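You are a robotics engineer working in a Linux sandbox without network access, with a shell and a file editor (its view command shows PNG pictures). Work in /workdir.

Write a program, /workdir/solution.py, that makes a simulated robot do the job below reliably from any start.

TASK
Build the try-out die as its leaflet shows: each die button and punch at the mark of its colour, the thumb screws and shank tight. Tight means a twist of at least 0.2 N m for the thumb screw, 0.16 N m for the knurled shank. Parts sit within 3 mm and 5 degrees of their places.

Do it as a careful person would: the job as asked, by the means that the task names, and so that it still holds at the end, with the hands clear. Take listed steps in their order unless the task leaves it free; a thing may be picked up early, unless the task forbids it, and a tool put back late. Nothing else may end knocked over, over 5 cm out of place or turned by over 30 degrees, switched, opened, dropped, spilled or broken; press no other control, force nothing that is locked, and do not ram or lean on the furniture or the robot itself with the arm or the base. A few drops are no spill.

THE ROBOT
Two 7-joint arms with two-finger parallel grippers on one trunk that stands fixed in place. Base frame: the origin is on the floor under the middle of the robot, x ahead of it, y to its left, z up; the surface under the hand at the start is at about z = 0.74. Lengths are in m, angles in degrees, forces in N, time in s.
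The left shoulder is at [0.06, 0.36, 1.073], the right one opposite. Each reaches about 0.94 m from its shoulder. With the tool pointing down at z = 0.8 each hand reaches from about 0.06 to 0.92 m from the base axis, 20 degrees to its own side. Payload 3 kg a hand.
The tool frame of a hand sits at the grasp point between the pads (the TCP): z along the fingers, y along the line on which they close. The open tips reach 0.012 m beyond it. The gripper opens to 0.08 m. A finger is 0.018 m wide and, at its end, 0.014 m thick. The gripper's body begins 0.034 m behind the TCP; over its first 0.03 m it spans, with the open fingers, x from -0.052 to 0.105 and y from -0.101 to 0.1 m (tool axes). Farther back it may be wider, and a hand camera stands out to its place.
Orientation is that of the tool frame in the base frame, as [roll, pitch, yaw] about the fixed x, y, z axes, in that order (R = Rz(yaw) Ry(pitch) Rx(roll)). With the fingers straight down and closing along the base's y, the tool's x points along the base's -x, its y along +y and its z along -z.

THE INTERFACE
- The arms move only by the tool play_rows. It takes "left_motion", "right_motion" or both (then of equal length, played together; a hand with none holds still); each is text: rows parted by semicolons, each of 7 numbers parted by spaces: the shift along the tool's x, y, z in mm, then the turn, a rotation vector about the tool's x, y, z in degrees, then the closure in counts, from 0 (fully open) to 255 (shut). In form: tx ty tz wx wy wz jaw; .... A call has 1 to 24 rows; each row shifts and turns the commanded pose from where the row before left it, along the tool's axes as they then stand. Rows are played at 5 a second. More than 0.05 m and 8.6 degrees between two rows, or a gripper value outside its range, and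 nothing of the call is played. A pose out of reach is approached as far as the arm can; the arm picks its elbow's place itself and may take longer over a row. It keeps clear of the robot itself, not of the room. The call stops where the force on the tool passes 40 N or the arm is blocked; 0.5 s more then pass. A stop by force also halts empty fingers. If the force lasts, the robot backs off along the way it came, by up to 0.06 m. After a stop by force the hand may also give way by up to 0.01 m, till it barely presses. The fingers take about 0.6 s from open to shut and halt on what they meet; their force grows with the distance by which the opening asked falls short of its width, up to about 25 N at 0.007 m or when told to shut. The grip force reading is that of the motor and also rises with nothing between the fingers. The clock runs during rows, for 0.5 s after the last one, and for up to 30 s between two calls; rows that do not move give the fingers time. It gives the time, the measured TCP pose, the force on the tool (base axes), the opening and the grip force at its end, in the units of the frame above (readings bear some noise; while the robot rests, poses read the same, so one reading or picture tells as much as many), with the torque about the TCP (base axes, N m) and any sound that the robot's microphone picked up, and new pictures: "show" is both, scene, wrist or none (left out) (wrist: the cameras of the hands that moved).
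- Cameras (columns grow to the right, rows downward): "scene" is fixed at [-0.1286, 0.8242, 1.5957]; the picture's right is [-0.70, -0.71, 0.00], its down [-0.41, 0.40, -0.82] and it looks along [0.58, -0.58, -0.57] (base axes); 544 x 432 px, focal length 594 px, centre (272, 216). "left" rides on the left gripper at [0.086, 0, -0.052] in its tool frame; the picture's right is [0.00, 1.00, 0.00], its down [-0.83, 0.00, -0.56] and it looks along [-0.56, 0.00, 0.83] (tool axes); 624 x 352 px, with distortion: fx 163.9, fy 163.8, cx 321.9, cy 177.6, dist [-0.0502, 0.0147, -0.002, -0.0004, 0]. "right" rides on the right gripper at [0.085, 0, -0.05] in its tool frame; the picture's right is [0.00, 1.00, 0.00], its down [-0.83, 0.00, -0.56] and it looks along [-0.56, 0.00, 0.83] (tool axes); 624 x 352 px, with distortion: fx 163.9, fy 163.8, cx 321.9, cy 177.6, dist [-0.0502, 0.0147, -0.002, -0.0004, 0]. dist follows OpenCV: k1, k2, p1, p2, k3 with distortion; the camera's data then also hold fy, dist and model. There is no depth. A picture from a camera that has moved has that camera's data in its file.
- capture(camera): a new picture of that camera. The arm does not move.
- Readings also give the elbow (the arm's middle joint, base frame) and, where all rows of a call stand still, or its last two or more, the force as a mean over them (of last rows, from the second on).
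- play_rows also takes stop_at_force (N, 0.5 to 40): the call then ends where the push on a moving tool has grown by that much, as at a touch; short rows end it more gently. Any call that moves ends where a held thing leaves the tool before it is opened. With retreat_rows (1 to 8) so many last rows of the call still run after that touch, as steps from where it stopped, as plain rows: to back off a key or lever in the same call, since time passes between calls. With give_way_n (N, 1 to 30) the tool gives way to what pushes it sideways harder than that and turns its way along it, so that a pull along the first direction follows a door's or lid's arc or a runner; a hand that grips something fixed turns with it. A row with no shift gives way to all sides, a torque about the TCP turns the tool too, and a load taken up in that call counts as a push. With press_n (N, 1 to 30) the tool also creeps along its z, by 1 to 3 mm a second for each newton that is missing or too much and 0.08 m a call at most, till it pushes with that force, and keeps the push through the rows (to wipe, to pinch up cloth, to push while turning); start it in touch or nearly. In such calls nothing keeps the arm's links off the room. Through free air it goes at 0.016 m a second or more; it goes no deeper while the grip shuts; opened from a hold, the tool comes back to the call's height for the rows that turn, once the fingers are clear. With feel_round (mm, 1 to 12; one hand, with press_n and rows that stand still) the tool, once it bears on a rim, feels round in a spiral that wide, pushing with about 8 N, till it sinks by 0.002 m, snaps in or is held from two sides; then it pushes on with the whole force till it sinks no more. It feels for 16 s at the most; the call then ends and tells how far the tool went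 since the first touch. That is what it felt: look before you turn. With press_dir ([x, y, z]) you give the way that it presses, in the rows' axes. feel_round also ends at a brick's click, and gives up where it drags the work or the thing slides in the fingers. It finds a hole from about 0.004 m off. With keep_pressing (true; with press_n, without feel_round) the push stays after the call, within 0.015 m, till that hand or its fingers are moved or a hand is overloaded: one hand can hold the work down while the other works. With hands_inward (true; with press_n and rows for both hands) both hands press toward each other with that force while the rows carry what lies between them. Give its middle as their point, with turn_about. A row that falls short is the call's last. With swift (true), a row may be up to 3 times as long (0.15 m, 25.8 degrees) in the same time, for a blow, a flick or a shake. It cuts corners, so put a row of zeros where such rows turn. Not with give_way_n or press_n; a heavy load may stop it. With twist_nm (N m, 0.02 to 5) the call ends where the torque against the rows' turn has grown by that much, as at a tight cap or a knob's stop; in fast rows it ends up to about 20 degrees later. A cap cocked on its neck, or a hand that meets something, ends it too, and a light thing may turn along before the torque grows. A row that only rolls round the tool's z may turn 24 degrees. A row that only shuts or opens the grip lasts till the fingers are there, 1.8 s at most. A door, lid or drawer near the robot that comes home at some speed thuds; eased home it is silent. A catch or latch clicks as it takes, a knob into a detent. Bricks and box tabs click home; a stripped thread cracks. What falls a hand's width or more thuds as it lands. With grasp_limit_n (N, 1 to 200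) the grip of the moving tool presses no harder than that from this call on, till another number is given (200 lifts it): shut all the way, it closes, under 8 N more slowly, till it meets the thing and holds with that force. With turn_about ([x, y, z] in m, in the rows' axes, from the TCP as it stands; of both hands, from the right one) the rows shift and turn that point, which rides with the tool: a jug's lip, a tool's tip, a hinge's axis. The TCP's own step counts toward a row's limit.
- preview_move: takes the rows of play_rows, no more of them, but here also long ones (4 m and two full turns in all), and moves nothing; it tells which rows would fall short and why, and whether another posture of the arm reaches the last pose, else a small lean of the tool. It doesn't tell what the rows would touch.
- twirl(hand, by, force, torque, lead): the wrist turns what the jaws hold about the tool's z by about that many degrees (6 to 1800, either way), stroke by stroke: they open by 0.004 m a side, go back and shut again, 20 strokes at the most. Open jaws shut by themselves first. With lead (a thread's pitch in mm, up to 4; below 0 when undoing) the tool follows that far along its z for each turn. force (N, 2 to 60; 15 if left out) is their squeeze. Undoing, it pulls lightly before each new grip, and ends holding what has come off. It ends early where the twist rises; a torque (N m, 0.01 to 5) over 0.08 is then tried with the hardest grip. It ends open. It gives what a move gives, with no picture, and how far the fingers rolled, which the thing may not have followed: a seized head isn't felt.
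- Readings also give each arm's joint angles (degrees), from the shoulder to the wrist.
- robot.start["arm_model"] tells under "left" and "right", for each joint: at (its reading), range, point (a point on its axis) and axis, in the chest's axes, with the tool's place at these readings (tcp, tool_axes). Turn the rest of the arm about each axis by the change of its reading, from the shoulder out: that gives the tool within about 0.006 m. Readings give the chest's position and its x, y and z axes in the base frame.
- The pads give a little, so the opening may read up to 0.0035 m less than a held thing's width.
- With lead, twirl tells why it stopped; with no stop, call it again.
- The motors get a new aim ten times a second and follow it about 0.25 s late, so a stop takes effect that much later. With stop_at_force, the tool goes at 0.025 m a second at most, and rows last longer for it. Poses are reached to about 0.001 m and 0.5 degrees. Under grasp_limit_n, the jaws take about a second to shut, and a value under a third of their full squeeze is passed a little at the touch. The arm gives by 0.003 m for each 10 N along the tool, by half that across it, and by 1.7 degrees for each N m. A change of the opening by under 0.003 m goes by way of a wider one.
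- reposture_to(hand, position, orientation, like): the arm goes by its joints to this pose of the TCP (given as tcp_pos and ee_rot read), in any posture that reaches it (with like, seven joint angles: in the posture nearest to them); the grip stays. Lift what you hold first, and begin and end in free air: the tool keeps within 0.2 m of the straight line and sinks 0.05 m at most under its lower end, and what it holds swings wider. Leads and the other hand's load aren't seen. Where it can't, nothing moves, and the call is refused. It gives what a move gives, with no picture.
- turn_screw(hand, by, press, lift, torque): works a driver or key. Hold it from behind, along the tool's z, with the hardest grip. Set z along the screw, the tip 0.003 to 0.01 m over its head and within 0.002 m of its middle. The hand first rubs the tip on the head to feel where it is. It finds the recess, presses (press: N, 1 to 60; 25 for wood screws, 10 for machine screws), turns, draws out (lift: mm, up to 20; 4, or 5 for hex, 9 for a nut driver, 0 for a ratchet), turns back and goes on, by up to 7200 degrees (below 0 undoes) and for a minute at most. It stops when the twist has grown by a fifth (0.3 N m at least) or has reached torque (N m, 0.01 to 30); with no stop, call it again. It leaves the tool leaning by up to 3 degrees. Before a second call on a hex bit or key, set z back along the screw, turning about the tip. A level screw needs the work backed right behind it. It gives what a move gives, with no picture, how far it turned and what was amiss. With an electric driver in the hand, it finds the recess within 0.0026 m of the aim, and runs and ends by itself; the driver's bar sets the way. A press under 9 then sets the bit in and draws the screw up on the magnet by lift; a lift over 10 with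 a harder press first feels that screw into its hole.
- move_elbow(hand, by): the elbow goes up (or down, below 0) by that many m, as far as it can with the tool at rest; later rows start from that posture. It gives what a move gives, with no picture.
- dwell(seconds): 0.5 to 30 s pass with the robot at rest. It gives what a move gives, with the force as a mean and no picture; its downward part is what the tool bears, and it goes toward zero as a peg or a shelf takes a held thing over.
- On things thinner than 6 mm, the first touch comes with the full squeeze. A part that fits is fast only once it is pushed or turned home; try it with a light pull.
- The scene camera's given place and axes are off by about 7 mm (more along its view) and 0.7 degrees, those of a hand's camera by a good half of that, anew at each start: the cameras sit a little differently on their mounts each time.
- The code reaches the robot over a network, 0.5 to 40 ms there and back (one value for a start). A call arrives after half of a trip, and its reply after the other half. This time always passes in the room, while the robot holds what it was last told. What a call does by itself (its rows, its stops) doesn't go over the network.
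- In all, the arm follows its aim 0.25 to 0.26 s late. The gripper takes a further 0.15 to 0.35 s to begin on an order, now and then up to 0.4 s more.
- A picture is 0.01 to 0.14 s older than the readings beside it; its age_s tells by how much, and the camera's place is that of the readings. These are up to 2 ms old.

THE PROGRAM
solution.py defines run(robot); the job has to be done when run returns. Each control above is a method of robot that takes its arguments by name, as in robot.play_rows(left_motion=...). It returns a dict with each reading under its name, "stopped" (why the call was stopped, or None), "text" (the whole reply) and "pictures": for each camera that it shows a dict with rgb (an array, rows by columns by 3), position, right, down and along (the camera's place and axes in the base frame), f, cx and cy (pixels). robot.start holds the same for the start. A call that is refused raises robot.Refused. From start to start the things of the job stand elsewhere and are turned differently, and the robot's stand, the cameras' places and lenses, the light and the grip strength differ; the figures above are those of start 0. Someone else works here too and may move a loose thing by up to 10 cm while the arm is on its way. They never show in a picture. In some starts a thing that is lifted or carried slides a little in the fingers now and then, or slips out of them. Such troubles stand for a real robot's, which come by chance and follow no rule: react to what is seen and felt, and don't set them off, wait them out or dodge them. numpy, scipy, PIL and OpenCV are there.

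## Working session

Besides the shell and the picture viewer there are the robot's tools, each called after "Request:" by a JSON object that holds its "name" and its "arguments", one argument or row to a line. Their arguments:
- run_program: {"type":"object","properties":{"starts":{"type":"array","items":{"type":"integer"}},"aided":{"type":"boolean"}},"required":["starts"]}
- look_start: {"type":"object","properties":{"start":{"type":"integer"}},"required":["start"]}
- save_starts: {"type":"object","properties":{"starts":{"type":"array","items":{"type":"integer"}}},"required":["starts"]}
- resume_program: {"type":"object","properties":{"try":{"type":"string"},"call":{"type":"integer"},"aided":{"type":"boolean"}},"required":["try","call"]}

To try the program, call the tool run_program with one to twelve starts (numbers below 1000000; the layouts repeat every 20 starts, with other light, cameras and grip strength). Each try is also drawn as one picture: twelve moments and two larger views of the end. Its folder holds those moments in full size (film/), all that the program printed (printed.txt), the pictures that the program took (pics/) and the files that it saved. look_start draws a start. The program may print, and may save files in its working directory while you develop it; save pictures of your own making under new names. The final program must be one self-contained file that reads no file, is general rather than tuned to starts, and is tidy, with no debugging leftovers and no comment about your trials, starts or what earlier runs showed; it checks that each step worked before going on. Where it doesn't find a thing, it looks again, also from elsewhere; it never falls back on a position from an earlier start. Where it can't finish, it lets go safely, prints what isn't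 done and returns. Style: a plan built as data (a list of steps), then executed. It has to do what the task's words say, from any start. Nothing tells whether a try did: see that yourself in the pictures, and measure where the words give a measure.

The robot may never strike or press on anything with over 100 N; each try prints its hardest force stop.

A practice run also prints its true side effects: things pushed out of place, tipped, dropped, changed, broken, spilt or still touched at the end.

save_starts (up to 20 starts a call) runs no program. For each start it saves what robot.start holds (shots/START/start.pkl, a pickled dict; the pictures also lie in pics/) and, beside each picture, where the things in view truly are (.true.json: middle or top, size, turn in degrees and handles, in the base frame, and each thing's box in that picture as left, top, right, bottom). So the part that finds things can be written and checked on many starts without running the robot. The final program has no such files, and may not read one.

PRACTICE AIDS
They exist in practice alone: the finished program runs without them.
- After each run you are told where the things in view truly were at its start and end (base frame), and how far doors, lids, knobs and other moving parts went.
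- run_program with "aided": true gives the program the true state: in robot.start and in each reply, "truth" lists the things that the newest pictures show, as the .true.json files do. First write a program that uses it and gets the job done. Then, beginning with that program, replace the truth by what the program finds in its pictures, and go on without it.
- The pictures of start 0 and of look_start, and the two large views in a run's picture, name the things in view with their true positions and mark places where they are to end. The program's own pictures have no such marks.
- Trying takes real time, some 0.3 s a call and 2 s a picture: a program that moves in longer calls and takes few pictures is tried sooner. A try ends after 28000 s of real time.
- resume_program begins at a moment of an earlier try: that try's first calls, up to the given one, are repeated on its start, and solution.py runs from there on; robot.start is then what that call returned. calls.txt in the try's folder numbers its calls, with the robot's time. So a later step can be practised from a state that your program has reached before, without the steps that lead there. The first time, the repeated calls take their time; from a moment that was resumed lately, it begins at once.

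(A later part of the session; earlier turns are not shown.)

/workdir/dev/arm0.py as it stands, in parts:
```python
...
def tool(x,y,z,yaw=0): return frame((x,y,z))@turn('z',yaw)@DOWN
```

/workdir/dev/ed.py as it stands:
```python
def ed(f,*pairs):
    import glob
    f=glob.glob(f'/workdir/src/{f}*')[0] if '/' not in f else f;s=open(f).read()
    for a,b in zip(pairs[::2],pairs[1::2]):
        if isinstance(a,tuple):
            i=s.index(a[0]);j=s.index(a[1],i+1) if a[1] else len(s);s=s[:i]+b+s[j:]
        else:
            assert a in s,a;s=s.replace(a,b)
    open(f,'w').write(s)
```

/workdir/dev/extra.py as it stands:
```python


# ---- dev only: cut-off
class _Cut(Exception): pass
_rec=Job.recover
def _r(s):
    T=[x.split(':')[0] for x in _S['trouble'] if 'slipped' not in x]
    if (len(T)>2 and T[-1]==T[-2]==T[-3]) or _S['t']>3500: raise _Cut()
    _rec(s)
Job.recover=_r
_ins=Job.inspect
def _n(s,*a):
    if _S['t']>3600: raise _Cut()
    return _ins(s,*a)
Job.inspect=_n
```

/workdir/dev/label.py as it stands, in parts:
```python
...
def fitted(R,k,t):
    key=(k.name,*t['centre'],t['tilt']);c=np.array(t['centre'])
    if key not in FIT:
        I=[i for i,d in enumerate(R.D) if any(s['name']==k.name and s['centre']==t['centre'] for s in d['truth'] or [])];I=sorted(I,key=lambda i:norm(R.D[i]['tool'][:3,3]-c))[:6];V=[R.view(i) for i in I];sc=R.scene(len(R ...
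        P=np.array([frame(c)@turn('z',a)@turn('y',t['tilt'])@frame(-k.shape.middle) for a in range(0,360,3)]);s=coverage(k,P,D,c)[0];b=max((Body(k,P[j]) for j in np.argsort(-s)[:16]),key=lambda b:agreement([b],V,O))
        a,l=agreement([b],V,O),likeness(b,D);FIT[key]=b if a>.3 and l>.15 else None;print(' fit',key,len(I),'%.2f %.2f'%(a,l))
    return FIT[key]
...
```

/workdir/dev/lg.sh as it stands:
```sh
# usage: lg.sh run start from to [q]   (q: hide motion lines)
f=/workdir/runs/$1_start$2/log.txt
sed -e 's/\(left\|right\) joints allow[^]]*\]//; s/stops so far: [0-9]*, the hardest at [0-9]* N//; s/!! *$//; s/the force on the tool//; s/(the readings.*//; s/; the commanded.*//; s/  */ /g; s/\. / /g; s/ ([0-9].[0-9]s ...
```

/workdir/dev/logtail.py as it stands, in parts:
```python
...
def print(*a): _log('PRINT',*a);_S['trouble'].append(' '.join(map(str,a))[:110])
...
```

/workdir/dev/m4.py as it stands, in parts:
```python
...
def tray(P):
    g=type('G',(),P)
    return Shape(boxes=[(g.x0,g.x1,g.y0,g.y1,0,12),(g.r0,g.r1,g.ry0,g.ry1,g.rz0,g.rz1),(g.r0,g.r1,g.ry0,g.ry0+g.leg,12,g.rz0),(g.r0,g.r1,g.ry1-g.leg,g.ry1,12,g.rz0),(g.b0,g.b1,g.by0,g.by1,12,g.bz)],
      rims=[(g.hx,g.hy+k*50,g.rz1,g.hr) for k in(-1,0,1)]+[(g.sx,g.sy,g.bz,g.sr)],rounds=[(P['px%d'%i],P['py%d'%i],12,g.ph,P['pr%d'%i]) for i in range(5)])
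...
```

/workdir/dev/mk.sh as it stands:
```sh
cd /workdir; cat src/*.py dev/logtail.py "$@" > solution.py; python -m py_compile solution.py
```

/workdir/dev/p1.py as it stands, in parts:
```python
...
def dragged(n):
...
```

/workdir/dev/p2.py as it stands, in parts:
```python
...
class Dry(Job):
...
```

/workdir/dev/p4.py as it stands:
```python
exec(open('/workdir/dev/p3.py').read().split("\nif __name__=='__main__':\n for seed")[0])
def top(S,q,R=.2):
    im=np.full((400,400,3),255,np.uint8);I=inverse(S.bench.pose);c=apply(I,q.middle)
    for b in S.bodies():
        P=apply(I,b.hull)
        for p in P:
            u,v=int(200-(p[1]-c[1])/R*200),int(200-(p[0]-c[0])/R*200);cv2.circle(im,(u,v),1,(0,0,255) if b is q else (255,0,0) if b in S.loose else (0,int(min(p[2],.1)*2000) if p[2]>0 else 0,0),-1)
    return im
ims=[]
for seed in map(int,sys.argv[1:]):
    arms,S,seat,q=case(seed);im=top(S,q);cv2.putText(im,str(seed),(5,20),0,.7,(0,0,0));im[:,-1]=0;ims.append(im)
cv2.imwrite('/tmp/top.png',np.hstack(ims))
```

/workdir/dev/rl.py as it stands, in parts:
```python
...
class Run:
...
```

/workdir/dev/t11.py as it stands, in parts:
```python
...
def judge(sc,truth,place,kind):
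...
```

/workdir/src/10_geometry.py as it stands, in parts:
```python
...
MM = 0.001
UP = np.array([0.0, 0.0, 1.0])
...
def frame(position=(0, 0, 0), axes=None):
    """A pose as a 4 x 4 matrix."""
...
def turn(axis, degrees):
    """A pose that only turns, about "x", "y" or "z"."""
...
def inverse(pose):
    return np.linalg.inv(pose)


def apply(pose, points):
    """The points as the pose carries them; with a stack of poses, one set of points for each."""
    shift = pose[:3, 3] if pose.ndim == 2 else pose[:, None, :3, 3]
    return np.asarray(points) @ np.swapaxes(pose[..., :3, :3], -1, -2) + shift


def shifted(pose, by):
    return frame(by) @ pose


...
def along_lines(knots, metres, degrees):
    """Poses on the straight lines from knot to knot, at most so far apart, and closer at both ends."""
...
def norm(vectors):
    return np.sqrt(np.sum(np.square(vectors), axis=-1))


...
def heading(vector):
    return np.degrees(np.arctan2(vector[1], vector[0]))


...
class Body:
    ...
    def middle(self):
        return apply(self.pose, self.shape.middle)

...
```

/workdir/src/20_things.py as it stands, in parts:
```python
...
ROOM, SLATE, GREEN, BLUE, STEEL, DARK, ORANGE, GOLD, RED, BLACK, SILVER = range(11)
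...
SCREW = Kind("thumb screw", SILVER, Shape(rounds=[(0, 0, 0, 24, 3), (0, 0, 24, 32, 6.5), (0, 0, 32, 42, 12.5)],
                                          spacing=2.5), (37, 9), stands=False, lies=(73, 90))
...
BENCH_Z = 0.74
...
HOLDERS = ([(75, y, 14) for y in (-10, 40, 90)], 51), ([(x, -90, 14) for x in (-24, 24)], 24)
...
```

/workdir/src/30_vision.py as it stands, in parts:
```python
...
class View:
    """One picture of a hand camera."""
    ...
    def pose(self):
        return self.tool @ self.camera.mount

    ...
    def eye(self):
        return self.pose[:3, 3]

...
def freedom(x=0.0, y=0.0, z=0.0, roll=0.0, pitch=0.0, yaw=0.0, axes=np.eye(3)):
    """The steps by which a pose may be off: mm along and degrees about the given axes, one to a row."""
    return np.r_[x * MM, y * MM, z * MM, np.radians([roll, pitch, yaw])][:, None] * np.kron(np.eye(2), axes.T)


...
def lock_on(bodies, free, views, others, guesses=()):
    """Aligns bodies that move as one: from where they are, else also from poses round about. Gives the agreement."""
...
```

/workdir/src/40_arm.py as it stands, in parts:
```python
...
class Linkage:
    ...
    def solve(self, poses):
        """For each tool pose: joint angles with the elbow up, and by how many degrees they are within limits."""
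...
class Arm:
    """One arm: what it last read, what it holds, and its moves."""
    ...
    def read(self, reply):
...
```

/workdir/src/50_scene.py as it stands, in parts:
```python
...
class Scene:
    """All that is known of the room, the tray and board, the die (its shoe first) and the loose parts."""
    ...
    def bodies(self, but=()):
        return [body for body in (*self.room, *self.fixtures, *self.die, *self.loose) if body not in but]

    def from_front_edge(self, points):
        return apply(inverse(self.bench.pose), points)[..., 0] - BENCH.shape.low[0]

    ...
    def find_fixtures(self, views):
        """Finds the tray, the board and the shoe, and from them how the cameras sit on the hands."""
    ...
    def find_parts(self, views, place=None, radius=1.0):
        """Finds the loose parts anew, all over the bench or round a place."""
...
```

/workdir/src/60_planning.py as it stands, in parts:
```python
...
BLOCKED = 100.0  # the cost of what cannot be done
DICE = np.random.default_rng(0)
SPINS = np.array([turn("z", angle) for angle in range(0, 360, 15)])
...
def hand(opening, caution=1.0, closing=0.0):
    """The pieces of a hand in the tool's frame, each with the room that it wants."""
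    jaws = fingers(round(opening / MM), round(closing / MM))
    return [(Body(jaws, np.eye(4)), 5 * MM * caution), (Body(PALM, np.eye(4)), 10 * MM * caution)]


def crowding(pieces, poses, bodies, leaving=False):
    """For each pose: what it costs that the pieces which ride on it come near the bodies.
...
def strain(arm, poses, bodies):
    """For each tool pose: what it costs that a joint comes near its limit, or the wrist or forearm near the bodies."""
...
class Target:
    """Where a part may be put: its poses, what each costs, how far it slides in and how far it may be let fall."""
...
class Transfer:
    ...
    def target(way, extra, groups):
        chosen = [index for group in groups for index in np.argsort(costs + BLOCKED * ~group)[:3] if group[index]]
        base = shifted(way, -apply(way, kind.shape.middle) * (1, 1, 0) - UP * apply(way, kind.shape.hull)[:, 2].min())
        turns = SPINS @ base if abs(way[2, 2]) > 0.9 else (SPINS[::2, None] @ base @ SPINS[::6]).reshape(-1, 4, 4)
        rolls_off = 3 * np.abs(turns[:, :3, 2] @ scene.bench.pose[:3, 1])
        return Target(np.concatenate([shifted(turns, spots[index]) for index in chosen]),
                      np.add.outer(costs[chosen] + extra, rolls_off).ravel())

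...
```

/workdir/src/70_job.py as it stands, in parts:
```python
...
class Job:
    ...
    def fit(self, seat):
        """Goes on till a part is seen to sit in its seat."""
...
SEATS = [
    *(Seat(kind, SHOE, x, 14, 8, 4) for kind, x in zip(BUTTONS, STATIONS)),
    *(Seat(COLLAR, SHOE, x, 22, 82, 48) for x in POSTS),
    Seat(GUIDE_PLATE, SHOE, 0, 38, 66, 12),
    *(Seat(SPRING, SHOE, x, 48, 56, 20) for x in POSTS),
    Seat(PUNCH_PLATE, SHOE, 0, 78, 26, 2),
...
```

```bash
cd /workdir && sh dev/lg.sh 019 58 160 192 | cut -c1-190; cat dev/slips.py; OMP_NUM_THREADS=1 python dev/slips.py 14 | cut -c1-200
```

```text
 160.0  view 22
 162.1  play_ l 6 [501.1 374.2 847.2] F [0.0, 0.2, 0.2] w 80.1 [ 14 8 -14 149 6 23 -6.]
 163.2  view 23
 165.5  play_ l 7 [498.1 233.5 843.3] F [-0.1, 0.8, 0.2] w 80.1 [ 25 11 -8 146 3 24 14.]
 166.5  view 24
 166.5 plan_transfer gold die button [529.8 303.1 740.1] y14.5 t0.0 err [-0.2 0.1 0.1] trueT 0 left cost 2.1 lean 0 hold [-0 0 19.] y180.0 t180.0 out [ 0 0 30.]
 166.5 take gold die button
 174.1  play_ l 1 [498.1 233.7 843.4] F [-0.1, 0.2, -0.6] w 30.3 [ 25 10 -8 146 3 24 14.]
 175.9  play_ l 6 [529.5 304.2 789.5] F [-0.6, 0.5, -0.1] w 30.3 [ 20 22 -10 141 13 18 12.]
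 176.9  view 25
 179.6  play_ l 9 stop_=8 [530.5 302.5 759.1] F [-0.8, 0.5, -0.5] w 30.3
 180.3  play_ l 1 stop_=10 [529.7 303.2 757.9] F [0.0, 0.1, 0.0] w 30.3
 181.1  play_ l 1 stop_=10 [530.1 303 759.5] F [0.0, 0.4, -0.3] w 30.3
 182.2  play_ l 1 [530.7 302.3 759.4] F [0.0, -0.1, 0.3] w 15.3 [ 18 27 -8 139 15 15 11.]
 184.8  play_ l 10 [529.7 303.8 790.3] F [0.2, 0.4, -0.1] w 15.3 [ 20 22 -11 141 12 18 12.]
 185.8  view 26
 185.8 check_load gold die button [528.9 303.6 770.2] y14.5 t0.2 err [-0.1 -0.5 0.2] trueT 0 hold [ 0.4 0 19.3] y180.0 t180.0
 185.8 put gold die button
 188.6  play_ l 24 [584 304.7 831.4] F [-0.3, 0.1, -0.1] w 0.2 [ 20 21 -13 132 10 28 14.] !! heard: thud, thud stopped in row 8 (left hand): the held thing left the tool
 188.6 PRINT fit the gold die button: the gold die button slipped out of the fingers
 188.6 recover
 188.6 let_go
 190.6  play_ l 1 [583.7 304.7 831.4] F [-0.1, 0.6, 0.2] w 10.1 [ 20 21 -13 132 10 28 14.]
exec(open('/workdir/dev/rl.py').read())
import re
for f in sorted(glob.glob('runs/0[12][0-9]_*/log.txt')):
    r,n=f.split('/')[1].split('_start');L=open(f).read().split('\n');I=[i for i,l in enumerate(L) if 'PRINT' in l and 'slipped' in l]
    if not I or int(r)<int(sys.argv[1]): continue
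    R=Run(r,n)
    for i in I:
        t=float(L[i].split()[0]);name=re.search(': the (.*) slipped',L[i])[1];m=next(l for l in L[i::-1] if 'play_' in l);p=np.array(re.search(r'\[(.*?)\]',m)[1].split(),float)
        bef=[d for d in R.D if d['t']<t][-1];aft=[d for d in R.D if d['t']>t]
        B=[x for x in bef['truth'] or [] if x['name']==name];b=min(B,key=lambda x:norm(np.array(x['centre'])-bef['tool'][:3,3])) if B else None
        A=[x for d in aft[:8] for x in d['truth'] or [] if x['name']==name and all(x['centre']!=y['centre'] for y in B if y is not b)]
        a=A[0] if A else None
        print(r,n,t,name,'at',p,'from',b and (b['centre'],b['tilt']),'to',a and ((np.array(a['centre'])*1000-p).round(),a['tilt'],'tool',((np.array(a['centre'])*1000-p)@bef['tool'][:3,:3]).round()[:2]))
014 35 180.1 gold die button at [567.1 176.3 831.7] from ([0.536, 0.301, 0.75], 0) to (array([-163.,  154., -824.]), 90, 'tool', array([-144., -170.]))
015 24 297.1 silver die button at [611.9 289.1 801.6] from ([0.611, 0.288, 0.762], 0) to (array([  8., -16., -42.]), 90, 'tool', array([ -3., -18.]))
015 32 779.5 guide plate at [ 763.2 -440.7  808.2] from ([0.763, -0.442, 0.767], 0) to (array([ -0.,  -0., -41.]), 0, 'tool', array([-7.,  0.]))
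015 32 820.5 guide plate at [ 763.4 -441.5  823.6] from ([0.763, -0.441, 0.767], 0) to (array([  1.,   0., -57.]), 0, 'tool', array([-1., -1.]))
017 23 420.3 brass collar at [ 453.2 -436.5  875.3] from ([0.394, -0.348, 0.778], 0) to (array([  13.,   42., -127.]), 0, 'tool', array([-62.,  40.]))
017 23 1403.9 thumb screw at [ 421.6 -510.4  819.2] from ([0.459, -0.515, 0.782], 90) to (array([ 34., -75., -59.]), 114, 'tool', array([ 31., -59.]))
018 33 667.1 brass collar at [604.8 131.4 832.2] from ([0.576, 0.132, 0.778], 0) to (array([ 12., -11., -84.]), 180, 'tool', array([-9., 14.]))
018 33 1347.3 top plate at [ 664.5 -389.2  806.4] from ([0.665, -0.389, 0.775], 0) to (array([  4.,   0., -31.]), 0, 'tool', array([-0., -4.]))
018 33 1387.4 top plate at [ 667.7 -389.   802.9] from ([0.669, -0.389, 0.775], 0) to (array([  3.,  -1., -28.]), 0, 'tool', array([-1.,  4.]))
018 33 1436.8 top plate at [ 660.9 -296.1  870. ] from ([0.671, -0.39, 0.805], 1) to (array([  9., -64., -95.]), 0, 'tool', array([102., -11.]))
018 33 1556.8 thumb screw at [705.7 152.3 899.4] from ([0.706, 0.154, 0.791], 1) to (array([   1.,    3., -138.]), 0, 'tool', array([26.,  2.]))
018 50 1278.7 thumb screw at [692.4  -5.3 807.4] from ([0.691, -0.005, 0.761], 0) to (array([ 10., -63., -46.]), 180, 'tool', array([ -2., -63.]))
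019 54 571.2 guide plate at [ 728.7 -437.8  886.2] from ([0.733, -0.444, 0.796], 0) to (array([ -25.,   -3., -119.]), 0, 'tool', array([-17.,  24.]))
019 54 651.9 top plate at [ 678.1 -257.   780.6] from ([0.661, -0.444, 0.805], 1) to (array([  1.,   3., -28.]), 0, 'tool', array([-3., -1.]))
019 54 696.2 guide plate at [ 705.2 -442.2  799.1] from ([0.704, -0.441, 0.767], 0) to (array([  3.,  -1., -32.]), 0, 'tool', array([-5., -3.]))
019 54 823.6 die spring at [659.6 121.8 822. ] from ([0.661, 0.122, 0.767], 0) to (array([ -2., -33., -71.]), 90, 'tool', array([-33.,   3.]))
019 54 1047.2 punch plate at [ 595.4 -562.   841.8] from ([0.536, -0.563, 0.775], 0) to (array([-42.,  -1., -88.]), 26, 'tool', array([ 1., 43.]))
019 58 188.6 gold die button at [584.  304.7 831.4] from ([0.529, 0.304, 0.78], 0) to (array([-551.,  201., -823.]), 90, 'tool', array([482., 330.]))
```

```bash
cd /workdir && cat dev/p3.py; export OMP_NUM_THREADS=1; python dev/p3.py 242 213 209 | cut -c1-420; python dev/p4.py 242 213 209; cat /tmp/label.txt | tail -2; ps aux | grep -c label.py
```

```text
# random-drop planner study; args: seeds
exec(open('/workdir/dev/p2.py').read().split("\nif __name__")[0])
@functools.cache
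def base(n):
    arms,S,o=dragged(n);return arms,S,[(b.kind,b.pose) for b in S.loose],S.die[0]
def case(seed):
    r=np.random.default_rng(seed);n=seed%20;arms,S,L,shoe=base(n);S.loose=[Body(k,p) for k,p in L];S.die=[shoe];ALL=SEATS+[SHANK_SEAT];k=r.integers(len(ALL))
    for seat in ALL[:k+1]:
        p=min((p for p in S.loose if p.kind is seat.kind),key=lambda p:norm(p.middle-seat.pose(S)[:3,3]));S.loose.remove(p)
        if seat is not ALL[k]: S.die.append(Body(seat.kind,seat.pose(S)))
    B=S.bodies()
    while True:
        c=p.middle+(seat.pose(S)[:3,3]-p.middle)*max(r.uniform(-.6,1),0)+r.normal(size=3)*(.045 if p.kind.is_round else .01)
        t=r.choice([0,90,90,90,180]) if p.kind.is_round else 0
        if p.kind.ends_alike: t%=180
        if t==0 and not p.kind.stands: continue
        w=turn('z',r.uniform(0,360) if p.kind.is_round else heading(p.pose[:,0])+r.normal()*30)@turn('y',t);w=shifted(w,c-apply(w,p.shape.middle));w=shifted(w,UP*(BENCH_Z-apply(w,p.shape.hull)[:,2].min()))
        for h in 0,.012,.022:
            q=Body(p.kind,shifted(w,UP*h))
            if min(b.gaps(q.shape,shifted(q.pose,UP*MM/2)[None],MM)[0] for b in B)>0 and (h==.022 and not p.kind.is_round and min(b.gaps(q.shape,shifted(q.pose,-UP*MM)[None],MM)[0] for b in B)<0 or min(b.distance(q.middle*(1,1,0)+UP*(BENCH_Z+h-MM)) for b in B)<0): S.loose.append(q);return arms,S,seat,q
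if __name__=='__main__':
 for seed in map(int,sys.argv[1:]):
    arms,S,seat,q=case(seed);J=Dry(arms,S);T0=time.process_time();h=f'{seed} {short(q.kind)} T{q.tilt:.0f} {(apply(inverse(S.bench.pose),q.middle)/MM).round().astype(int)}'
    try: J.fit(seat)
    except Trouble as e: J.o.append('FAIL '+str(e)[-25:])
    print(h,'%.0fs'%(time.process_time()-T0),' | '.join(J.o),flush=True)
242 sp T90 [ 50 297   7] 5s sp T90 l23 w59 L0/3 >[605 181 757] T87
213 sdb T90 [-33 165   8] 55s ts l9 w25 L0/0 >[679 198 754] T0 | ts l9 w25 L0/0 >[631 198 754] T0 | ts l9 w25 L0/0 >[679 198 754] T0 | ts l9 w25 L0/0 >[631 198 754] T0 | ts l9 w25 L0/0 >[679 198 754] T0 | ts l9 w25 L0/0 >[631 198 754] T0 | ts l9 w25 L0/0 >[679 198 754] T0 | ts l9 w25 L0/0 >[631 198 754] T0 | FAIL  come to sit in its place
209 sp T180 [-105  165   30] 9s sp T180 l21 w11 L0/0 >[581 341 811] T180 | sp T180 l21 w11 L70/23 >[610 383 757] T87 | sp T87 l9 w15 L17/70 f8
2
```

View /tmp/top.png

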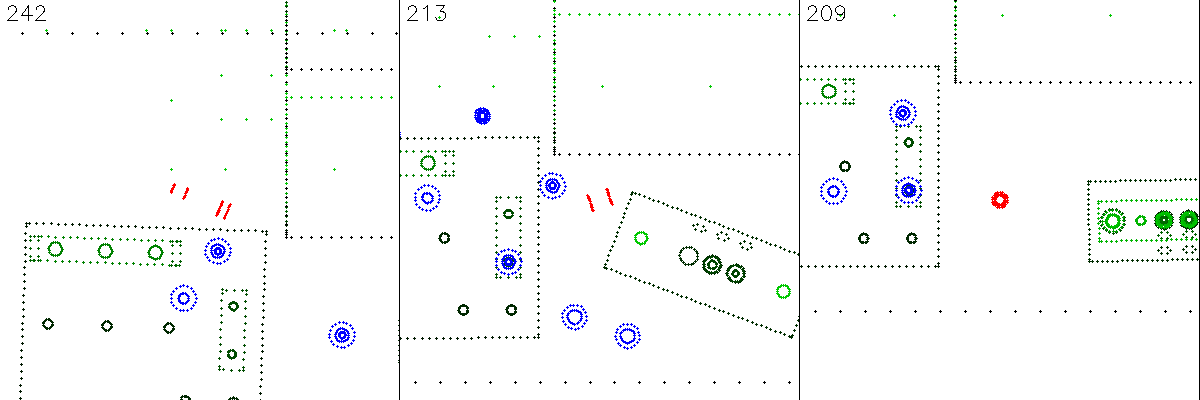

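```bash
cd /workdir && cat dev/p2.py; export OMP_NUM_THREADS=1; python dev/p3.py 242 262 362 373 2>&1 | cut -c1-420
```

```text
# kinematic dry run of the plan; N or N:seed (one part dropped at random)
exec(open('/workdir/dev/p1.py').read().split("\nif __name__")[0])
recognise=lambda rgb:(None,None)
Scene.find_die=lambda *a:None
Scene.went_down=lambda *a:True
class Dry(Job):
    def __init__(s,arms,S): s.arms,s.scene,s.fitted,s.o=arms,S,{},[]
    def inspect(s,kind,near): return min((p for p in s.scene.loose if p.kind is kind),key=lambda p:norm(p.middle-near)),[]
    def look_at(s,*a): return []
    def take(s,part,views,T): s.T,s.part,s.tilt=T,part,part.tilt;s.scene.loose.remove(part)
    def put(s,arm,place):
        T=s.T;c,g,f=plan_release(arm,T.hold,T.width,T.target,s.scene.bodies());goal=T.target.poses[g];seat=isinstance(place,Seat)
        arm.pose=shifted(T.grasp,T.way_out[-1]);arm.joints=arm.linkage.solve([arm.pose])[0][0];arm.width=T.width;arm.opening=0;arm.load=Body(s.part.kind,T.hold);bad=''
        try: route(arm,shifted(goal,UP*(T.target.slide+.015))@inverse(T.hold),s.scene)
        except Trouble: bad=' NOROUTE'
        if T.cost>7 or not seat or bad: s.o.append(f"{short(s.part.kind)}{' T%.0f'%s.tilt*int(s.tilt>5)} {arm.name[0]}{T.cost:.0f} w{T.width/MM:.0f} L{lean(T.grasp):.0f}/{lean(goal@inverse(T.hold)):.0f}"+(f' f{f/MM:.0f}' if seat else f' >{(goal[:3,3]/MM).round().astype(int)} T{angle_between(goal[:3,2],UP):.0f}')+bad)
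        s.scene.loose.append(Body(s.part.kind,goal))
    def push(s,part,T):
        st,sh=T.grasp,T.way_out[0];s.o.append(f'PUSH {short(part.kind)} {(sh[:2]/MM).round()} L{lean(st):.0f}');part.pose=shifted(part.pose,sh-unit(sh)*.004)
if __name__=='__main__':
 for n in map(int,sys.argv[1:]):
    arms,S,o=dragged(n);J=Dry(arms,S);T0=time.process_time()
    for seat in SEATS+[SHANK_SEAT]:
        try: J.fit(seat)
        except Trouble as e:
            J.o.append('FAIL '+str(e));pickle.dump([[(b.kind.name,b.pose) for b in g] for g in (S.die,S.loose)],open(f'/tmp/fail{n}.pkl','wb'));p=J.inspect(seat.kind,seat.pose(S)[:3,3])[0];S.loose.remove(p);S.die.append(Body(seat.kind,seat.pose(S)))
    print(n,len(o),(S.die[0].pose[:2,3]/MM).round(),'%.0fs'%(time.process_time()-T0),' | '.join(J.o),flush=True)
242 sp T90 [ 50 297   7] 5s sp T90 l23 w59 L0/3 >[605 181 757] T87
262 sp T180 [  8 245  42] 8s sp T180 l21 w11 L0/0 >[576 181 811] T180 | sp T180 l20 w11 L70/23 >[607 244 757] T87
362 sp T180 [ 84 232  30] 9s sp T180 l28 w11 L30/30 >[576 181 811] T180 | sp T180 l20 w11 L70/23 >[607 223 757] T87
373 gp T90 [-41 185   7] 72s PUSH gp [17. -9.] L0 | PUSH gp [17. -9.] L22 | ts l9 w25 L10/10 >[679 198 754] T0 | ts l16 w25 L30/43 >[560 341 755] T73 | PUSH gp [  1. -19.] L0 | PUSH gp [  1. -19.] L0 | FAIL e gripped nor pushed free
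```

```bash
cd /workdir && PYTHONPATH=dev python - <<'E'
from ed import ed
ed('60',('    if kind.stands:\n        yield target(np.eye(4), 0,','    in_front ='),'''    if kind.stands:
        yield target(np.eye(4), 0, [(inside > 0.06) & (height < 0.02), (inside > 0.025) & (inside < 0.06), height > 0.02])
    elif part.tilt > 5 or avoid:
        holes, depth = HOLDERS[kind is SCREW]
        empty = [place for place in apply(tray.pose, np.array(holes) * MM)
                 if all(norm((other.middle - place)[:2]) > (0.12 if other in avoid else 0.02) for other in scene.loose)]
        if empty:
            poses = np.concatenate([shifted(SPINS, place) for place in empty])
            yield Target(poses, np.ones(len(poses)), depth * MM, 12 * MM)
        if part.tilt < 5:
            yield target(np.eye(4), 3, [(inside > 0.1) & (height < 0.02)])
''',
('    usual = [ends + np.outer','    best = BLOCKED, None'),'''    levels = [level + UP * rise for rise in (0, 0.02, 0.045, 0.07, 0.1, 0.15)]
    usual = [ends + np.outer(np.clip(depths, *lane) - depths, inward)
             for lane in ((0, 1), (0, 0.17), (0, 0.08), (0.12, 1)) for ends in [direct, *levels]]
    swerves = DICE.uniform((-0.25, -0.12, 0), (0.04, 0.12, 0.2), (150, 2, 3)) @ scene.bench.pose[:3, :3].T
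    ways = [(0, [], ends) for ends in usual] + [(12, [], direct + swerve) for swerve in swerves]
    ways += [(0, [np.r_[ends[0, :2], start[2, 3]]], ends) for ends in usual if arm.load]
    for extra, low_start, ends in ways:
        places = np.array([direct[0], *low_start, *ends, direct[1]])
        middles = (places[1:] + places[:-1]) / 2
        drop_risk = (middles[:, 2] - BENCH_Z) * (25 + 3000 * np.maximum(0.12 - scene.from_front_edge(middles), 0))
        cost = extra + norm(np.diff(places, axis=0)) @ (5 + drop_risk * bool(arm.load))
        if all(abs(cost - option[0]) > 1e-6 for option in options):
            knots = [frame(place, start[:3, :3]) for place in low_start]
            knots += [frame(place, tool[:3, :3]) for place, tool in zip(ends[0] + shares * (ends[1] - ends[0]), tools)]
            options.append((cost, knots + [target]))
''',
'''        costs += 8 * np.maximum(1 - norm(((grasps - snag) * (0.5, 0.5, 0.5, 20)).reshape(-1, 16)), 0)''',
'''        costs += 45 * np.maximum(1 - norm(((grasps - snag) * (0.5, 0.5, 0.5, 20)).reshape(-1, 16)), 0)''',
'for snag in (snag for arm in arms for snag in arm.snags):','for snag in (snag @ spin for arm in arms for snag in arm.snags for spin in SPINS[::12]):')
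ed('70','''        if not -3.5 * MM < arm.width - transfer.width < 2 * MM:''','''        if not -3.5 * MM < arm.width - transfer.width < (2 if part.kind.is_round else 0.8) * MM:''',
'''        arm.snags.pop()
''','''        self.forget_snags()
''','''            part.pose = shifted(part.pose, (arm.pose - start)[:3, 3] * (1, 1, 0))
''','''            part.pose = shifted(part.pose, (arm.pose - start)[:3, 3] * (1, 1, 0))
            self.forget_snags()
''','''    def take(self, part''','''    def forget_snags(self):
        for arm in self.arms:
            arm.snags.clear()

    def take(self, part''',
'''            part.pose = frame((*part.middle[:2], seat.pose(scene)[2, 3])) @ turn("z", heading(part.pose[:, 0]))
''','''            level = seat.pose(scene)[2, 3]
            level = np.clip(part.pose[2, 3], level - seat.thread * MM, level)
            part.pose = frame((*part.middle[:2], level)) @ turn("z", heading(part.pose[:, 0]))
''','''        scene, part = self.scene, self.fitted[seat]
''','''        if seat not in self.fitted:
            self.fit(seat)
        scene, part = self.scene, self.fitted[seat]
''','''            lock_on([part], freedom(0.5, 0.5, 3), views, scene.bodies(), [before])
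''','''            part.pose = before
            scene.die.remove(part)
            scene.loose.append(self.fitted.pop(seat))
''')
E
cat /tmp/t12.txt | tr '|' '\n' | awk '{n=NF; if($n=="NO"||$n=="BAD") {print "X",$0} else print $(n-3),$(n-2),$(n-1),$n}' > /tmp/x.txt; grep "^X" /tmp/x.txt; for k in gdb bdb sdb bc ds gp pp tp bp sp ts ks; do echo $k $(grep "^$k " /tmp/x.txt | awk '{print $4}' | sort | head -4) $(grep "^$k " /tmp/x.txt | awk '{print $2}' | sort -rn | head -3); done; wc -l /tmp/t12.txt; cat dev/t9.py
```

```text
X  sp .00 a.22 l-.72 NO BAD
X  bp 1.39 a.19 l.71 NO 
X  bp 1.31 a.28 l.68 NO 
gdb l.76 l.77 l.78 l.80 .51 .50 .47
bdb l.66 l.67 l.71 l.73 .66 .64 .57
sdb l.64 l.65 l.66 l.66 .57 .51 .49
bc l.61 l.65 l.65 l.66 .64 .60 .58
ds l.56 l.57 l.58 l.58 .82 .78 .74
gp l.74 l.75 l.81 l.82 .65 .60 .55
pp l.52 l.90 l.91 l.92 .43 .34 .32
tp l.90 l.90 l.92 l.92 .40 .38 .36
bp l.75 l.82 l.82 l.83 .85 .73 .71
sp l.66 l.69 l.71 l.73 .71 .64 .62
ts l.78 l.79 l.80 l.81 .68 .66 .65
ks l.71 l.75 l.76 l.77 .83 .76 .75
12 /tmp/t12.txt
exec(open('/workdir/dev/load.py').read())
KINDS={k.name:k for k in PARTS+(SHOE,)}
def scene_of(n,only='survey'):
    arms,views,truth=load(n,only=only);m,P,Q=pickle.load(open(f'/workdir/view/gt{n}.pkl','rb'))
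    for a,k in zip(arms.values(),m): a.camera.mount=k
    S=Scene.__new__(Scene);S.bench=Body(BENCH,P[0]);S.fixtures=[Body(TRAY,P[2]),Body(BOARD,P[3])];S.die=[Body(SHOE,P[4])];S.loose=[]
    return arms,views,S,[Body(KINDS[k],p) for k,p in Q]
def report(found,G,tol=2):
    out=[];used=set()
    for t in G:
        c=[b for b in found if b.kind is t.kind];b=min(c,key=lambda b:norm(b.middle-t.middle)) if c else None
        if b is None or norm(b.middle-t.middle)>.03: out.append(f"MISS {t.kind.name} {(t.middle/MM).round()} T{t.tilt:.0f}");continue
        used.add(id(b));e=(b.middle-t.middle)/MM;dt=angle_between(b.pose[:3,2],t.pose[:3,2])
        if b.kind is GUIDE_PLATE and b.pose[:,0]@t.pose[:,0]<0: out.append('FLIPPED')
        if b.kind.ends_alike: dt=min(dt,180-dt)
        if norm(e)>tol or dt>4*tol: out.append(f"{t.kind.name} e{e.round(1)} dT{dt:.0f} T{t.tilt:.0f}")
    out+=[f"extra {b.kind.name} {(b.middle/MM).round()} T{b.tilt:.0f}" for b in found if id(b) not in used]
    return '; '.join(out)
if __name__=='__main__':
  for n in map(int,sys.argv[1:]):
    arms,views,S,G=scene_of(n);t0=time.time();S.find_parts(views)
    print(n,'%.0fs'%(time.time()-t0),report(S.loose,G),flush=True)
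```

```bash
cd /workdir; PYTHONPATH=dev python - <<'E'
from ed import ed
ed('50','(-0.15 if part.kind.colour == BLACK else 0.15)','(0.6 if part.kind is SCREW else 0.3)')
E
cat > dev/t13.py <<'E'
# replays the survey of a run
exec(open('/workdir/dev/t11.py').read().split("\nif __name__")[0])
for n in sys.argv[1:]:
    r,s=n.split('_');R=Run(r,s);t0=time.process_time()
    I=[i for i,d in enumerate(R.D) if not d['scene'] or not d['scene'][2]];R.arms={k:Arm(R,k) for k in R.arms};V=[]
    for i in I:
        d=R.D[i];p=dict(d['pic']);p['rgb']=cv2.imdecode(p['rgb'],1);V.append(View(p,R.arms[d['arm']].camera,d['tool'],d['width']))
    S=Scene(V[:4]);S.find_fixtures(V[4:]);S.find_parts(V[4:]);T=[t for i in I[4:] for t in R.D[i]['truth'] or []]
    tr=inverse(S.bench.pose)@S.fixtures[0].pose
    o=[x for p in S.loose for x in judge(type('S',(),dict(loose=[p])),T,p.middle,None)]
    print(n,'%.0fs'%(time.process_time()-t0),'tray',(tr[:2,3]/MM).round(),round(heading(tr[:,0])),'missing',S.missing,*o,flush=True)
E
export OMP_NUM_THREADS=1; cat /tmp/label.txt | tail -2; ps aux | grep label.py | wc -l; python dev/t13.py 19_63 19_65 19_54 19_70
```

```text
 fit ('black punch', 0.602, -0.179, 0.817, 5) 6 0.25 0.42
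18_50 226 223
1
19_63 29s tray [-71. 346.] 0 missing 0 black punch e[25.  20.  -9.6] T178/0
19_65 30s tray [-71. 346.] 0 missing 0
19_54 37s tray [-71. 346.] 0 missing 0 silver punch e[  35.1 -211.5  -10.6] T24/0
19_70 34s tray [-71. 346.] 0 missing 0 black punch e[  6.5  46.  -22.7] T86/0
```

```bash
cd /workdir && export OMP_NUM_THREADS=1; cat dev/par.sh; timeout 560 python dev/p2.py 18 15 3 11 2>&1 | cut -c1-400;  cat /tmp/label.txt | tail -2; ps aux | grep label.py | wc -l
```

```text
# par.sh script: all 20 layouts on two CPUs
export OMP_NUM_THREADS=1; cd /workdir
s=$1; shift; L=${*:-0 1 2 3 4 5 6 7 8 9 10 11 12 13 14 15 16 17 18 19}
echo $L | tr ' ' '\n' | xargs -P2 -I{} sh -c "python dev/$s {} > /tmp/par_{}.txt 2>&1"
for n in $L; do cut -c1-800 /tmp/par_$n.txt; done
18 1 [626.  17.] 52s PUSH gp [  1. -19.] L22 | PUSH gp [  1. -19.] L22 | gp T86 l29 w59 L23/3 >[551 370 757] T87 | gp T87 l19 w15 L3/90 >[730 428 754] T0 | sp T86 l8 w15 L26/60 f8
15 3 [588. -71.] 26s 
3 0 [ 276. -598.] 67s gdb r4 w16 L10/10 f4 NOROUTE | bc r7 w24 L0/0 f42 | ts T90 r11 w25 L15/90 f0
11 3 [ 591. -103.] 81s PUSH gp [ -3. -19.] L22 | ks l8 w25 L0/0 >[559 319 740] T0 | gp T86 l15 w15 L8/90 f8
 fit ('black punch', 0.602, -0.179, 0.817, 5) 6 0.25 0.42
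18_50 226 223
1
```

```bash
cd /workdir && export OMP_NUM_THREADS=1; rm -f data/img/r19_63-*; ls data/img | grep -c r19_63; cat dev/train.py | head -70; ls data/img | wc -l; df -h /workdir | tail -1
```

```text
0
import numpy as np,cv2,glob,sys,time,pickle,os
from scipy.linalg.blas import sgemm
cv2.setNumThreads(0)
def acc(a,b,c): sgemm(1.,b.T,a.T,1.,c.T,overwrite_c=1)
class Net:
    def __init__(s,C,share):
        r=np.random.default_rng(0);s.down=[1,2,3,3,3] if share else [1,2,3,7,8];s.up=[6,5,4,4] if share else [6,5,4,9]
        s.W=[(r.normal(size=(9,12 if i==0 else C,C))*np.sqrt((2 if i not in(4,5,6,9) else 1)/(9*(12 if i==0 else C)))).astype('f') for i in range(7 if share else 10)]+[(r.normal(size=(C,13))*.1).astype('f')]
        s.b=[np.zeros(w.shape[-1],'f') for w in s.W]
    def conv(s,x,i):
        N,H,W,C=x.shape;p=np.zeros((N,H+2,W+2,C),'f');p[:,1:-1,1:-1]=x;p=p.reshape(-1,C);w=s.W[i];O=w.shape[-1];m=len(p)-2*(W+3)
        y=np.empty((len(p),O),'f');y[:]=s.b[i];off=[a*(W+2)+b for a in range(3) for b in range(3)]
        for a in range(0,m,4096):
            e=min(m,a+4096)
            for k,o in enumerate(off): acc(p[o+a:o+e],w[k],y[a:e])
        y=np.maximum(y.reshape(N,H+2,W+2,O)[:,:H,:W],0)
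        def back(g):
            G=np.zeros((N,H+2,W+2,O),'f');np.multiply(g,y>0,out=G[:,:H,:W]);G=G.reshape(-1,O);s.gb[i]+=np.ones(len(G),'f')@G;d=np.zeros_like(p);wt=np.ascontiguousarray(w.transpose(0,2,1))
            for a in range(0,m,4096):
                e=min(m,a+4096)
                for k,o in enumerate(off):
                    s.gW[i][k]+=p[o+a:o+e].T@G[a:e]
                    if i: acc(G[a:e],wt[k],d[o+a:o+e])
            return d.reshape(N,H+2,W+2,C)[:,1:-1,1:-1]
        return y,back
    def level(s,x,l):
        a,b1=s.conv(x,s.down[l])
        if l==4: return a,b1
        c,b2=s.level(pool(a)*.25,l+1);y,b3=s.conv(a+up(c),s.up[l])
        def back(g):
            g=b3(g);return b1(g+up(b2(pool(g))*.25))
        return y,back
    def __call__(s,x):
        a,b1=s.conv(x,0);h,b2=s.level(a,0);hf=h.reshape(-1,h.shape[-1])
        def back(g):
            s.gW=[np.zeros_like(w) for w in s.W];s.gb=[np.zeros_like(w) for w in s.b]
            s.gW[-1]+=(g@hf).T;s.gb[-1]+=g.sum(1);b1(b2((g.T@s.W[-1].T).reshape(h.shape)))
        return s.W[-1].T@hf.T+s.b[-1][:,None],back
def pool(a): a=a[:,::2]+a[:,1::2];return a[:,:,::2]+a[:,:,1::2]
def up(a): return a.repeat(2,2).repeat(2,1)
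MIX=np.array([[1/3,4,0],[1/3,-4,-4],[1/3,0,4]],'f')
def feats(rgb):
    x=np.log((rgb+10)/100).astype('f')@MIX;return np.concatenate([x[:,i::2,j::2] for i in(0,1) for j in(0,1)],-1)
PW=np.array([0,0,0,.15,.25,.3,.1,.8,.5,2,2])
def hard(c): return (c==9)&(cv2.dilate((c==5).astype('uint8'),np.ones((5,5)))>0)
class Stream:
    def __init__(s,files,r,size=2500):
        s.F,s.r,s.pool=files,r,[]
        while len(s.pool)<size: s.more()
    def more(s):
        r=s.r;a=cv2.imread(s.F[r.integers(len(s.F))],-1);c=a[::2,::2,3]&15;p=PW*np.bincount(c.ravel(),minlength=16)[:11]**.5;p[0]=25
        for j in r.choice(11,int(np.clip(p.sum()/14,3,12)),p=p/p.sum()):
            y,x=divmod(r.choice(np.flatnonzero(c==j)),312) if j else (r.uniform(0,130),r.uniform(0,312));s.pool.append((a,2*x,2*y))
        h=np.flatnonzero(hard(c))
        for _ in range(2*(len(h)>25)): y,x=divmod(r.choice(h),312);s.pool.append((a,2*x,2*y))
    def batch(s,n,Z=128):
        r=s.r;X=[];Y=[];size=len(s.pool)
        for _ in range(n):
            a,x,y=s.pool.pop(r.integers(len(s.pool)));z=int(Z*np.exp(r.uniform(-.3,.25))) if r.random()<.3 else Z
            x=int(np.clip(x+r.uniform(-45,45)-z/2,0,624-z));y=int(np.clip(y+r.uniform(-45,45)-z/2,0,352-z));a=a[y:y+z,x:x+z];im=a[...,:3].astype('f')/.8;l=np.ascontiguousarray(a[...,3])
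            if z!=Z: im=np.maximum(cv2.resize(im,(Z,Z),interpolation=cv2.INTER_CUBIC),0);l=cv2.resize(l,(Z,Z),interpolation=cv2.INTER_NEAREST_EXACT)
            if r.random()<.3: im=cv2.GaussianBlur(im,(0,0),r.uniform(.3,1))
            m=(im@np.full((3,1),1/3,'f'));im=np.maximum(m+(im-m)*np.float32(np.exp(r.normal()*.08)),0)
            im=120*cv2.pow(im/120,float(np.exp(r.normal()*.06)))*np.exp(r.normal()*.15+r.normal(size=3)*.012).astype('f')
            if r.random()<.3: im=np.maximum(im+r.standard_normal(im.shape,'f')*np.float32(r.uniform(0,2.5)),0)
            if r.random()<.5: im,l=im[:,::-1],l[:,::-1]
            if r.random()<.4: q=r.integers(4);im,l=np.rot90(im,q),np.rot90(l,q)
            X.append(im);Y.append(l)
        while len(s.pool)<size: s.more()
        s.pool=s.pool[:size+12] if len(s.pool)<2600 else s.pool[:2500]
6652
/dev/vda        252G  9.9G   72G  13% /
```

```bash
cd /workdir && export OMP_NUM_THREADS=1; cat > /tmp/a.py <<'E'
exec(open('/workdir/dev/p2.py').read().split("\nif __name__=='__main__':\n for n in")[0])
arms,S,o=dragged(3);J=Dry(arms,S)
_r=route
def route(arm,tg,sc):
    print(arm.name,pr(arm.pose),arm.joints.round(),pr(tg),arm.linkage.solve([tg]))
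    try: k=_r(arm,tg,sc);print([(p[:3,3]/MM).round() for p in k])
    except Trouble:
        ps=np.array(along_lines([arm.pose,shifted(arm.pose,UP*.1),shifted(tg,UP*.1),tg],.03,10));print(arm.linkage.solve(ps)[1].round(),arm.linkage.solve(ps)[0][::4].round(),strain(arm,ps,sc.bodies()).round(),crowding(hand(.016,3),ps,sc.bodies()).round());raise
J.fit(SEATS[0]);print(J.o)
E
python /tmp/a.py
```

```text
right [ 521.1 -266.   800.9] y-20.0 t170.0 [ 10.  21.   1. 136.   9.  32.  23.] [ 261.1 -618.2  796. ] y-260.5 t170.0 (array([[-63.96,  10.49,  -2.08, 159.88, -91.3 ,   2.13, -74.29]]), array([14.12]))
[array([ 474., -290.,  898.]), array([ 441., -350.,  894.]), array([ 407., -410.,  889.]), array([ 374., -470.,  884.]), array([ 340., -530.,  880.]), array([ 307., -590.,  875.]), array([ 273., -650.,  871.]), array([ 261., -618.,  796.])]
[]
```

```bash
cd /workdir && sed -n 70,120p dev/train.py; ls -la data/*.net; ls /tmp/*.txt | head -40; tail -3 /tmp/train*.txt
```

```text
        s.pool=s.pool[:size+12] if len(s.pool)<2600 else s.pool[:2500]
        return feats(np.array(X)),quarters(np.array(Y))
def quarters(Y): return np.array([Y[:,i::2,j::2].ravel() for i in(0,1) for j in(0,1)])
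CW=np.array([.5,1,1,1,1,1,1,2.5,2,3.5,3.5,0,0,0,0,0],'f')
def loss(z,Y):
    p=np.exp(z[:11]-z[:11].max(0));p/=p.sum(0);i=np.arange(Y.shape[1]);C=Y&15;W=CW[C]/4;g=np.zeros_like(z);g[:11]=p*W.sum(0);L=0
    for y,c,w in zip(Y,np.minimum(C,10),W):
        g[c,i]-=w;m=np.flatnonzero((c>=7)&(w>0));g[11:,m]+=.4*(1/(1+np.exp(-np.clip(z[11:,m],-20,20)))-np.array([y[m]&16>0,y[m]&32>0]))
    return -4*(w*np.log(p[c,i]+1e-9)).mean(),g/len(i)
def evaluate(net,F):
    M=np.zeros(16*11)
    for f in F:
        a=cv2.imread(f,-1)[None,:,8:-8];z=net(feats(a[...,:3].astype('f')/.8))[0][:11].argmax(0);Y=quarters(a[...,3])&15;ok=(Y==Y[0]).all(0);M+=np.bincount(Y[0,ok].astype(int)*11+z[ok],minlength=176)
    M=M.reshape(16,11)[:11];return 'rec '+' '.join('%.0f'%v for v in 100*np.diag(M)/(M.sum(1)+1))+' prec '+' '.join('%.0f'%v for v in 100*np.diag(M)/(M.sum(0)+1))
if __name__=='__main__':
    name,C,share,secs,lr=sys.argv[1],int(sys.argv[2]),int(sys.argv[3]),float(sys.argv[4]),float(sys.argv[5]);net=Net(C,share)
    if len(sys.argv)>6: net.W,net.b=pickle.load(open(sys.argv[6],'rb'))
    F=sorted(glob.glob('/workdir/data/img/*.png'));V=F[5::len(F)//60];r=np.random.default_rng(int(time.time()));F=[f for f in F if f not in V]
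    H=[f for f in F if '/r' in f[14:] and hard(cv2.imread(f,-1)[::2,::2,3]&15).sum()>40];print(len(F),len(H),flush=True)
    T=Stream(F+H*4+[f for f in F if os.environ.get('MORE','@') in f]*3,r)
    P=net.W+net.b;m=[0*p for p in P];v=[0*p for p in P];t0=time.process_time();it=0;Ls=[];nxt=.2
    while (u:=(time.process_time()-t0)/secs)<1:
        x,y=T.batch(6);z,back=net(x);L,g=loss(z,y);back(g);it+=1;Ls.append(L);a=lr*min(1,it/200)*min(1,(1.003-u)*1.3);G=net.gW+net.gb
        k=min(1,1/np.sqrt(sum(float((g*g).sum()) for g in G)))
        for p,g,mm,vv in zip(P,G,m,v):
            g=g*np.float32(k);mm+=.1*(g-mm);vv+=.005*(g*g-vv);p-=np.float32(a)*(mm/(np.sqrt(vv/np.float32(1-.995**it))+1e-8)+.02*p*(p.ndim>1))
            if it%50==0: mm[np.abs(mm)<1e-15]=0;vv[vv<1e-25]=0
        if u>nxt: nxt+=.2;print(it,'%.3f'%np.mean(Ls[-500:]),evaluate(net,V),flush=True);pickle.dump((net.W,net.b),open(f'/workdir/data/{name}.net','wb'))
    print(it,'%.3f'%np.mean(Ls[-500:]),evaluate(net,V));pickle.dump((net.W,net.b),open(f'/workdir/data/{name}.net','wb'))
-rw-r--r-- 1 agent agent  59018 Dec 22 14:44 data/a.net
-rw-r--r-- 1 agent agent  59018 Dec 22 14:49 data/a1.net
-rw-r--r-- 1 agent agent  49971 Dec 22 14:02 data/b.net
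-rw-r--r-- 1 agent agent  59018 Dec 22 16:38 data/c.net
-rw-r--r-- 1 agent agent 137427 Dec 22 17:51 data/d.net
-rw-r--r-- 1 agent agent 137427 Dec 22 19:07 data/e.net
-rw-r--r-- 1 agent agent 137427 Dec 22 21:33 data/f.net
/tmp/a.txt
/tmp/b.txt
/tmp/lab.txt
/tmp/label.txt
/tmp/p1.txt
/tmp/p3a.txt
/tmp/p3b.txt
/tmp/par_0.txt
/tmp/par_1.txt
/tmp/par_10.txt
/tmp/par_11.txt
/tmp/par_12.txt
/tmp/par_13.txt
/tmp/par_14.txt
/tmp/par_14_20.txt
/tmp/par_14_32.txt
/tmp/par_14_35.txt
/tmp/par_15.txt
/tmp/par_15_24.txt
/tmp/par_15_32_760.txt
/tmp/par_15_35_1500.txt
/tmp/par_15_40_1900.txt
/tmp/par_16.txt
/tmp/par_16_21.txt
/tmp/par_16_26.txt
/tmp/par_16_31.txt
/tmp/par_16_34.txt
/tmp/par_16_38.txt
/tmp/par_16_39.txt
/tmp/par_17.txt
/tmp/par_17_22.txt
/tmp/par_17_23.txt
/tmp/par_17_25.txt
/tmp/par_17_27.txt
/tmp/par_17_28.txt
/tmp/par_17_29.txt
/tmp/par_17_30.txt
/tmp/par_18.txt
/tmp/par_19.txt
/tmp/par_2.txttail: option used in invalid context -- 3
```

```bash
cd /workdir && export OMP_NUM_THREADS=1; sh dev/mk.sh dev/extra.py; (MORE=r19 nohup nice -n 19 python dev/train.py g 24 1 2000 0.0007 data/f.net > /tmp/train_g.txt 2>&1 &)
```

```text
(no output)
```

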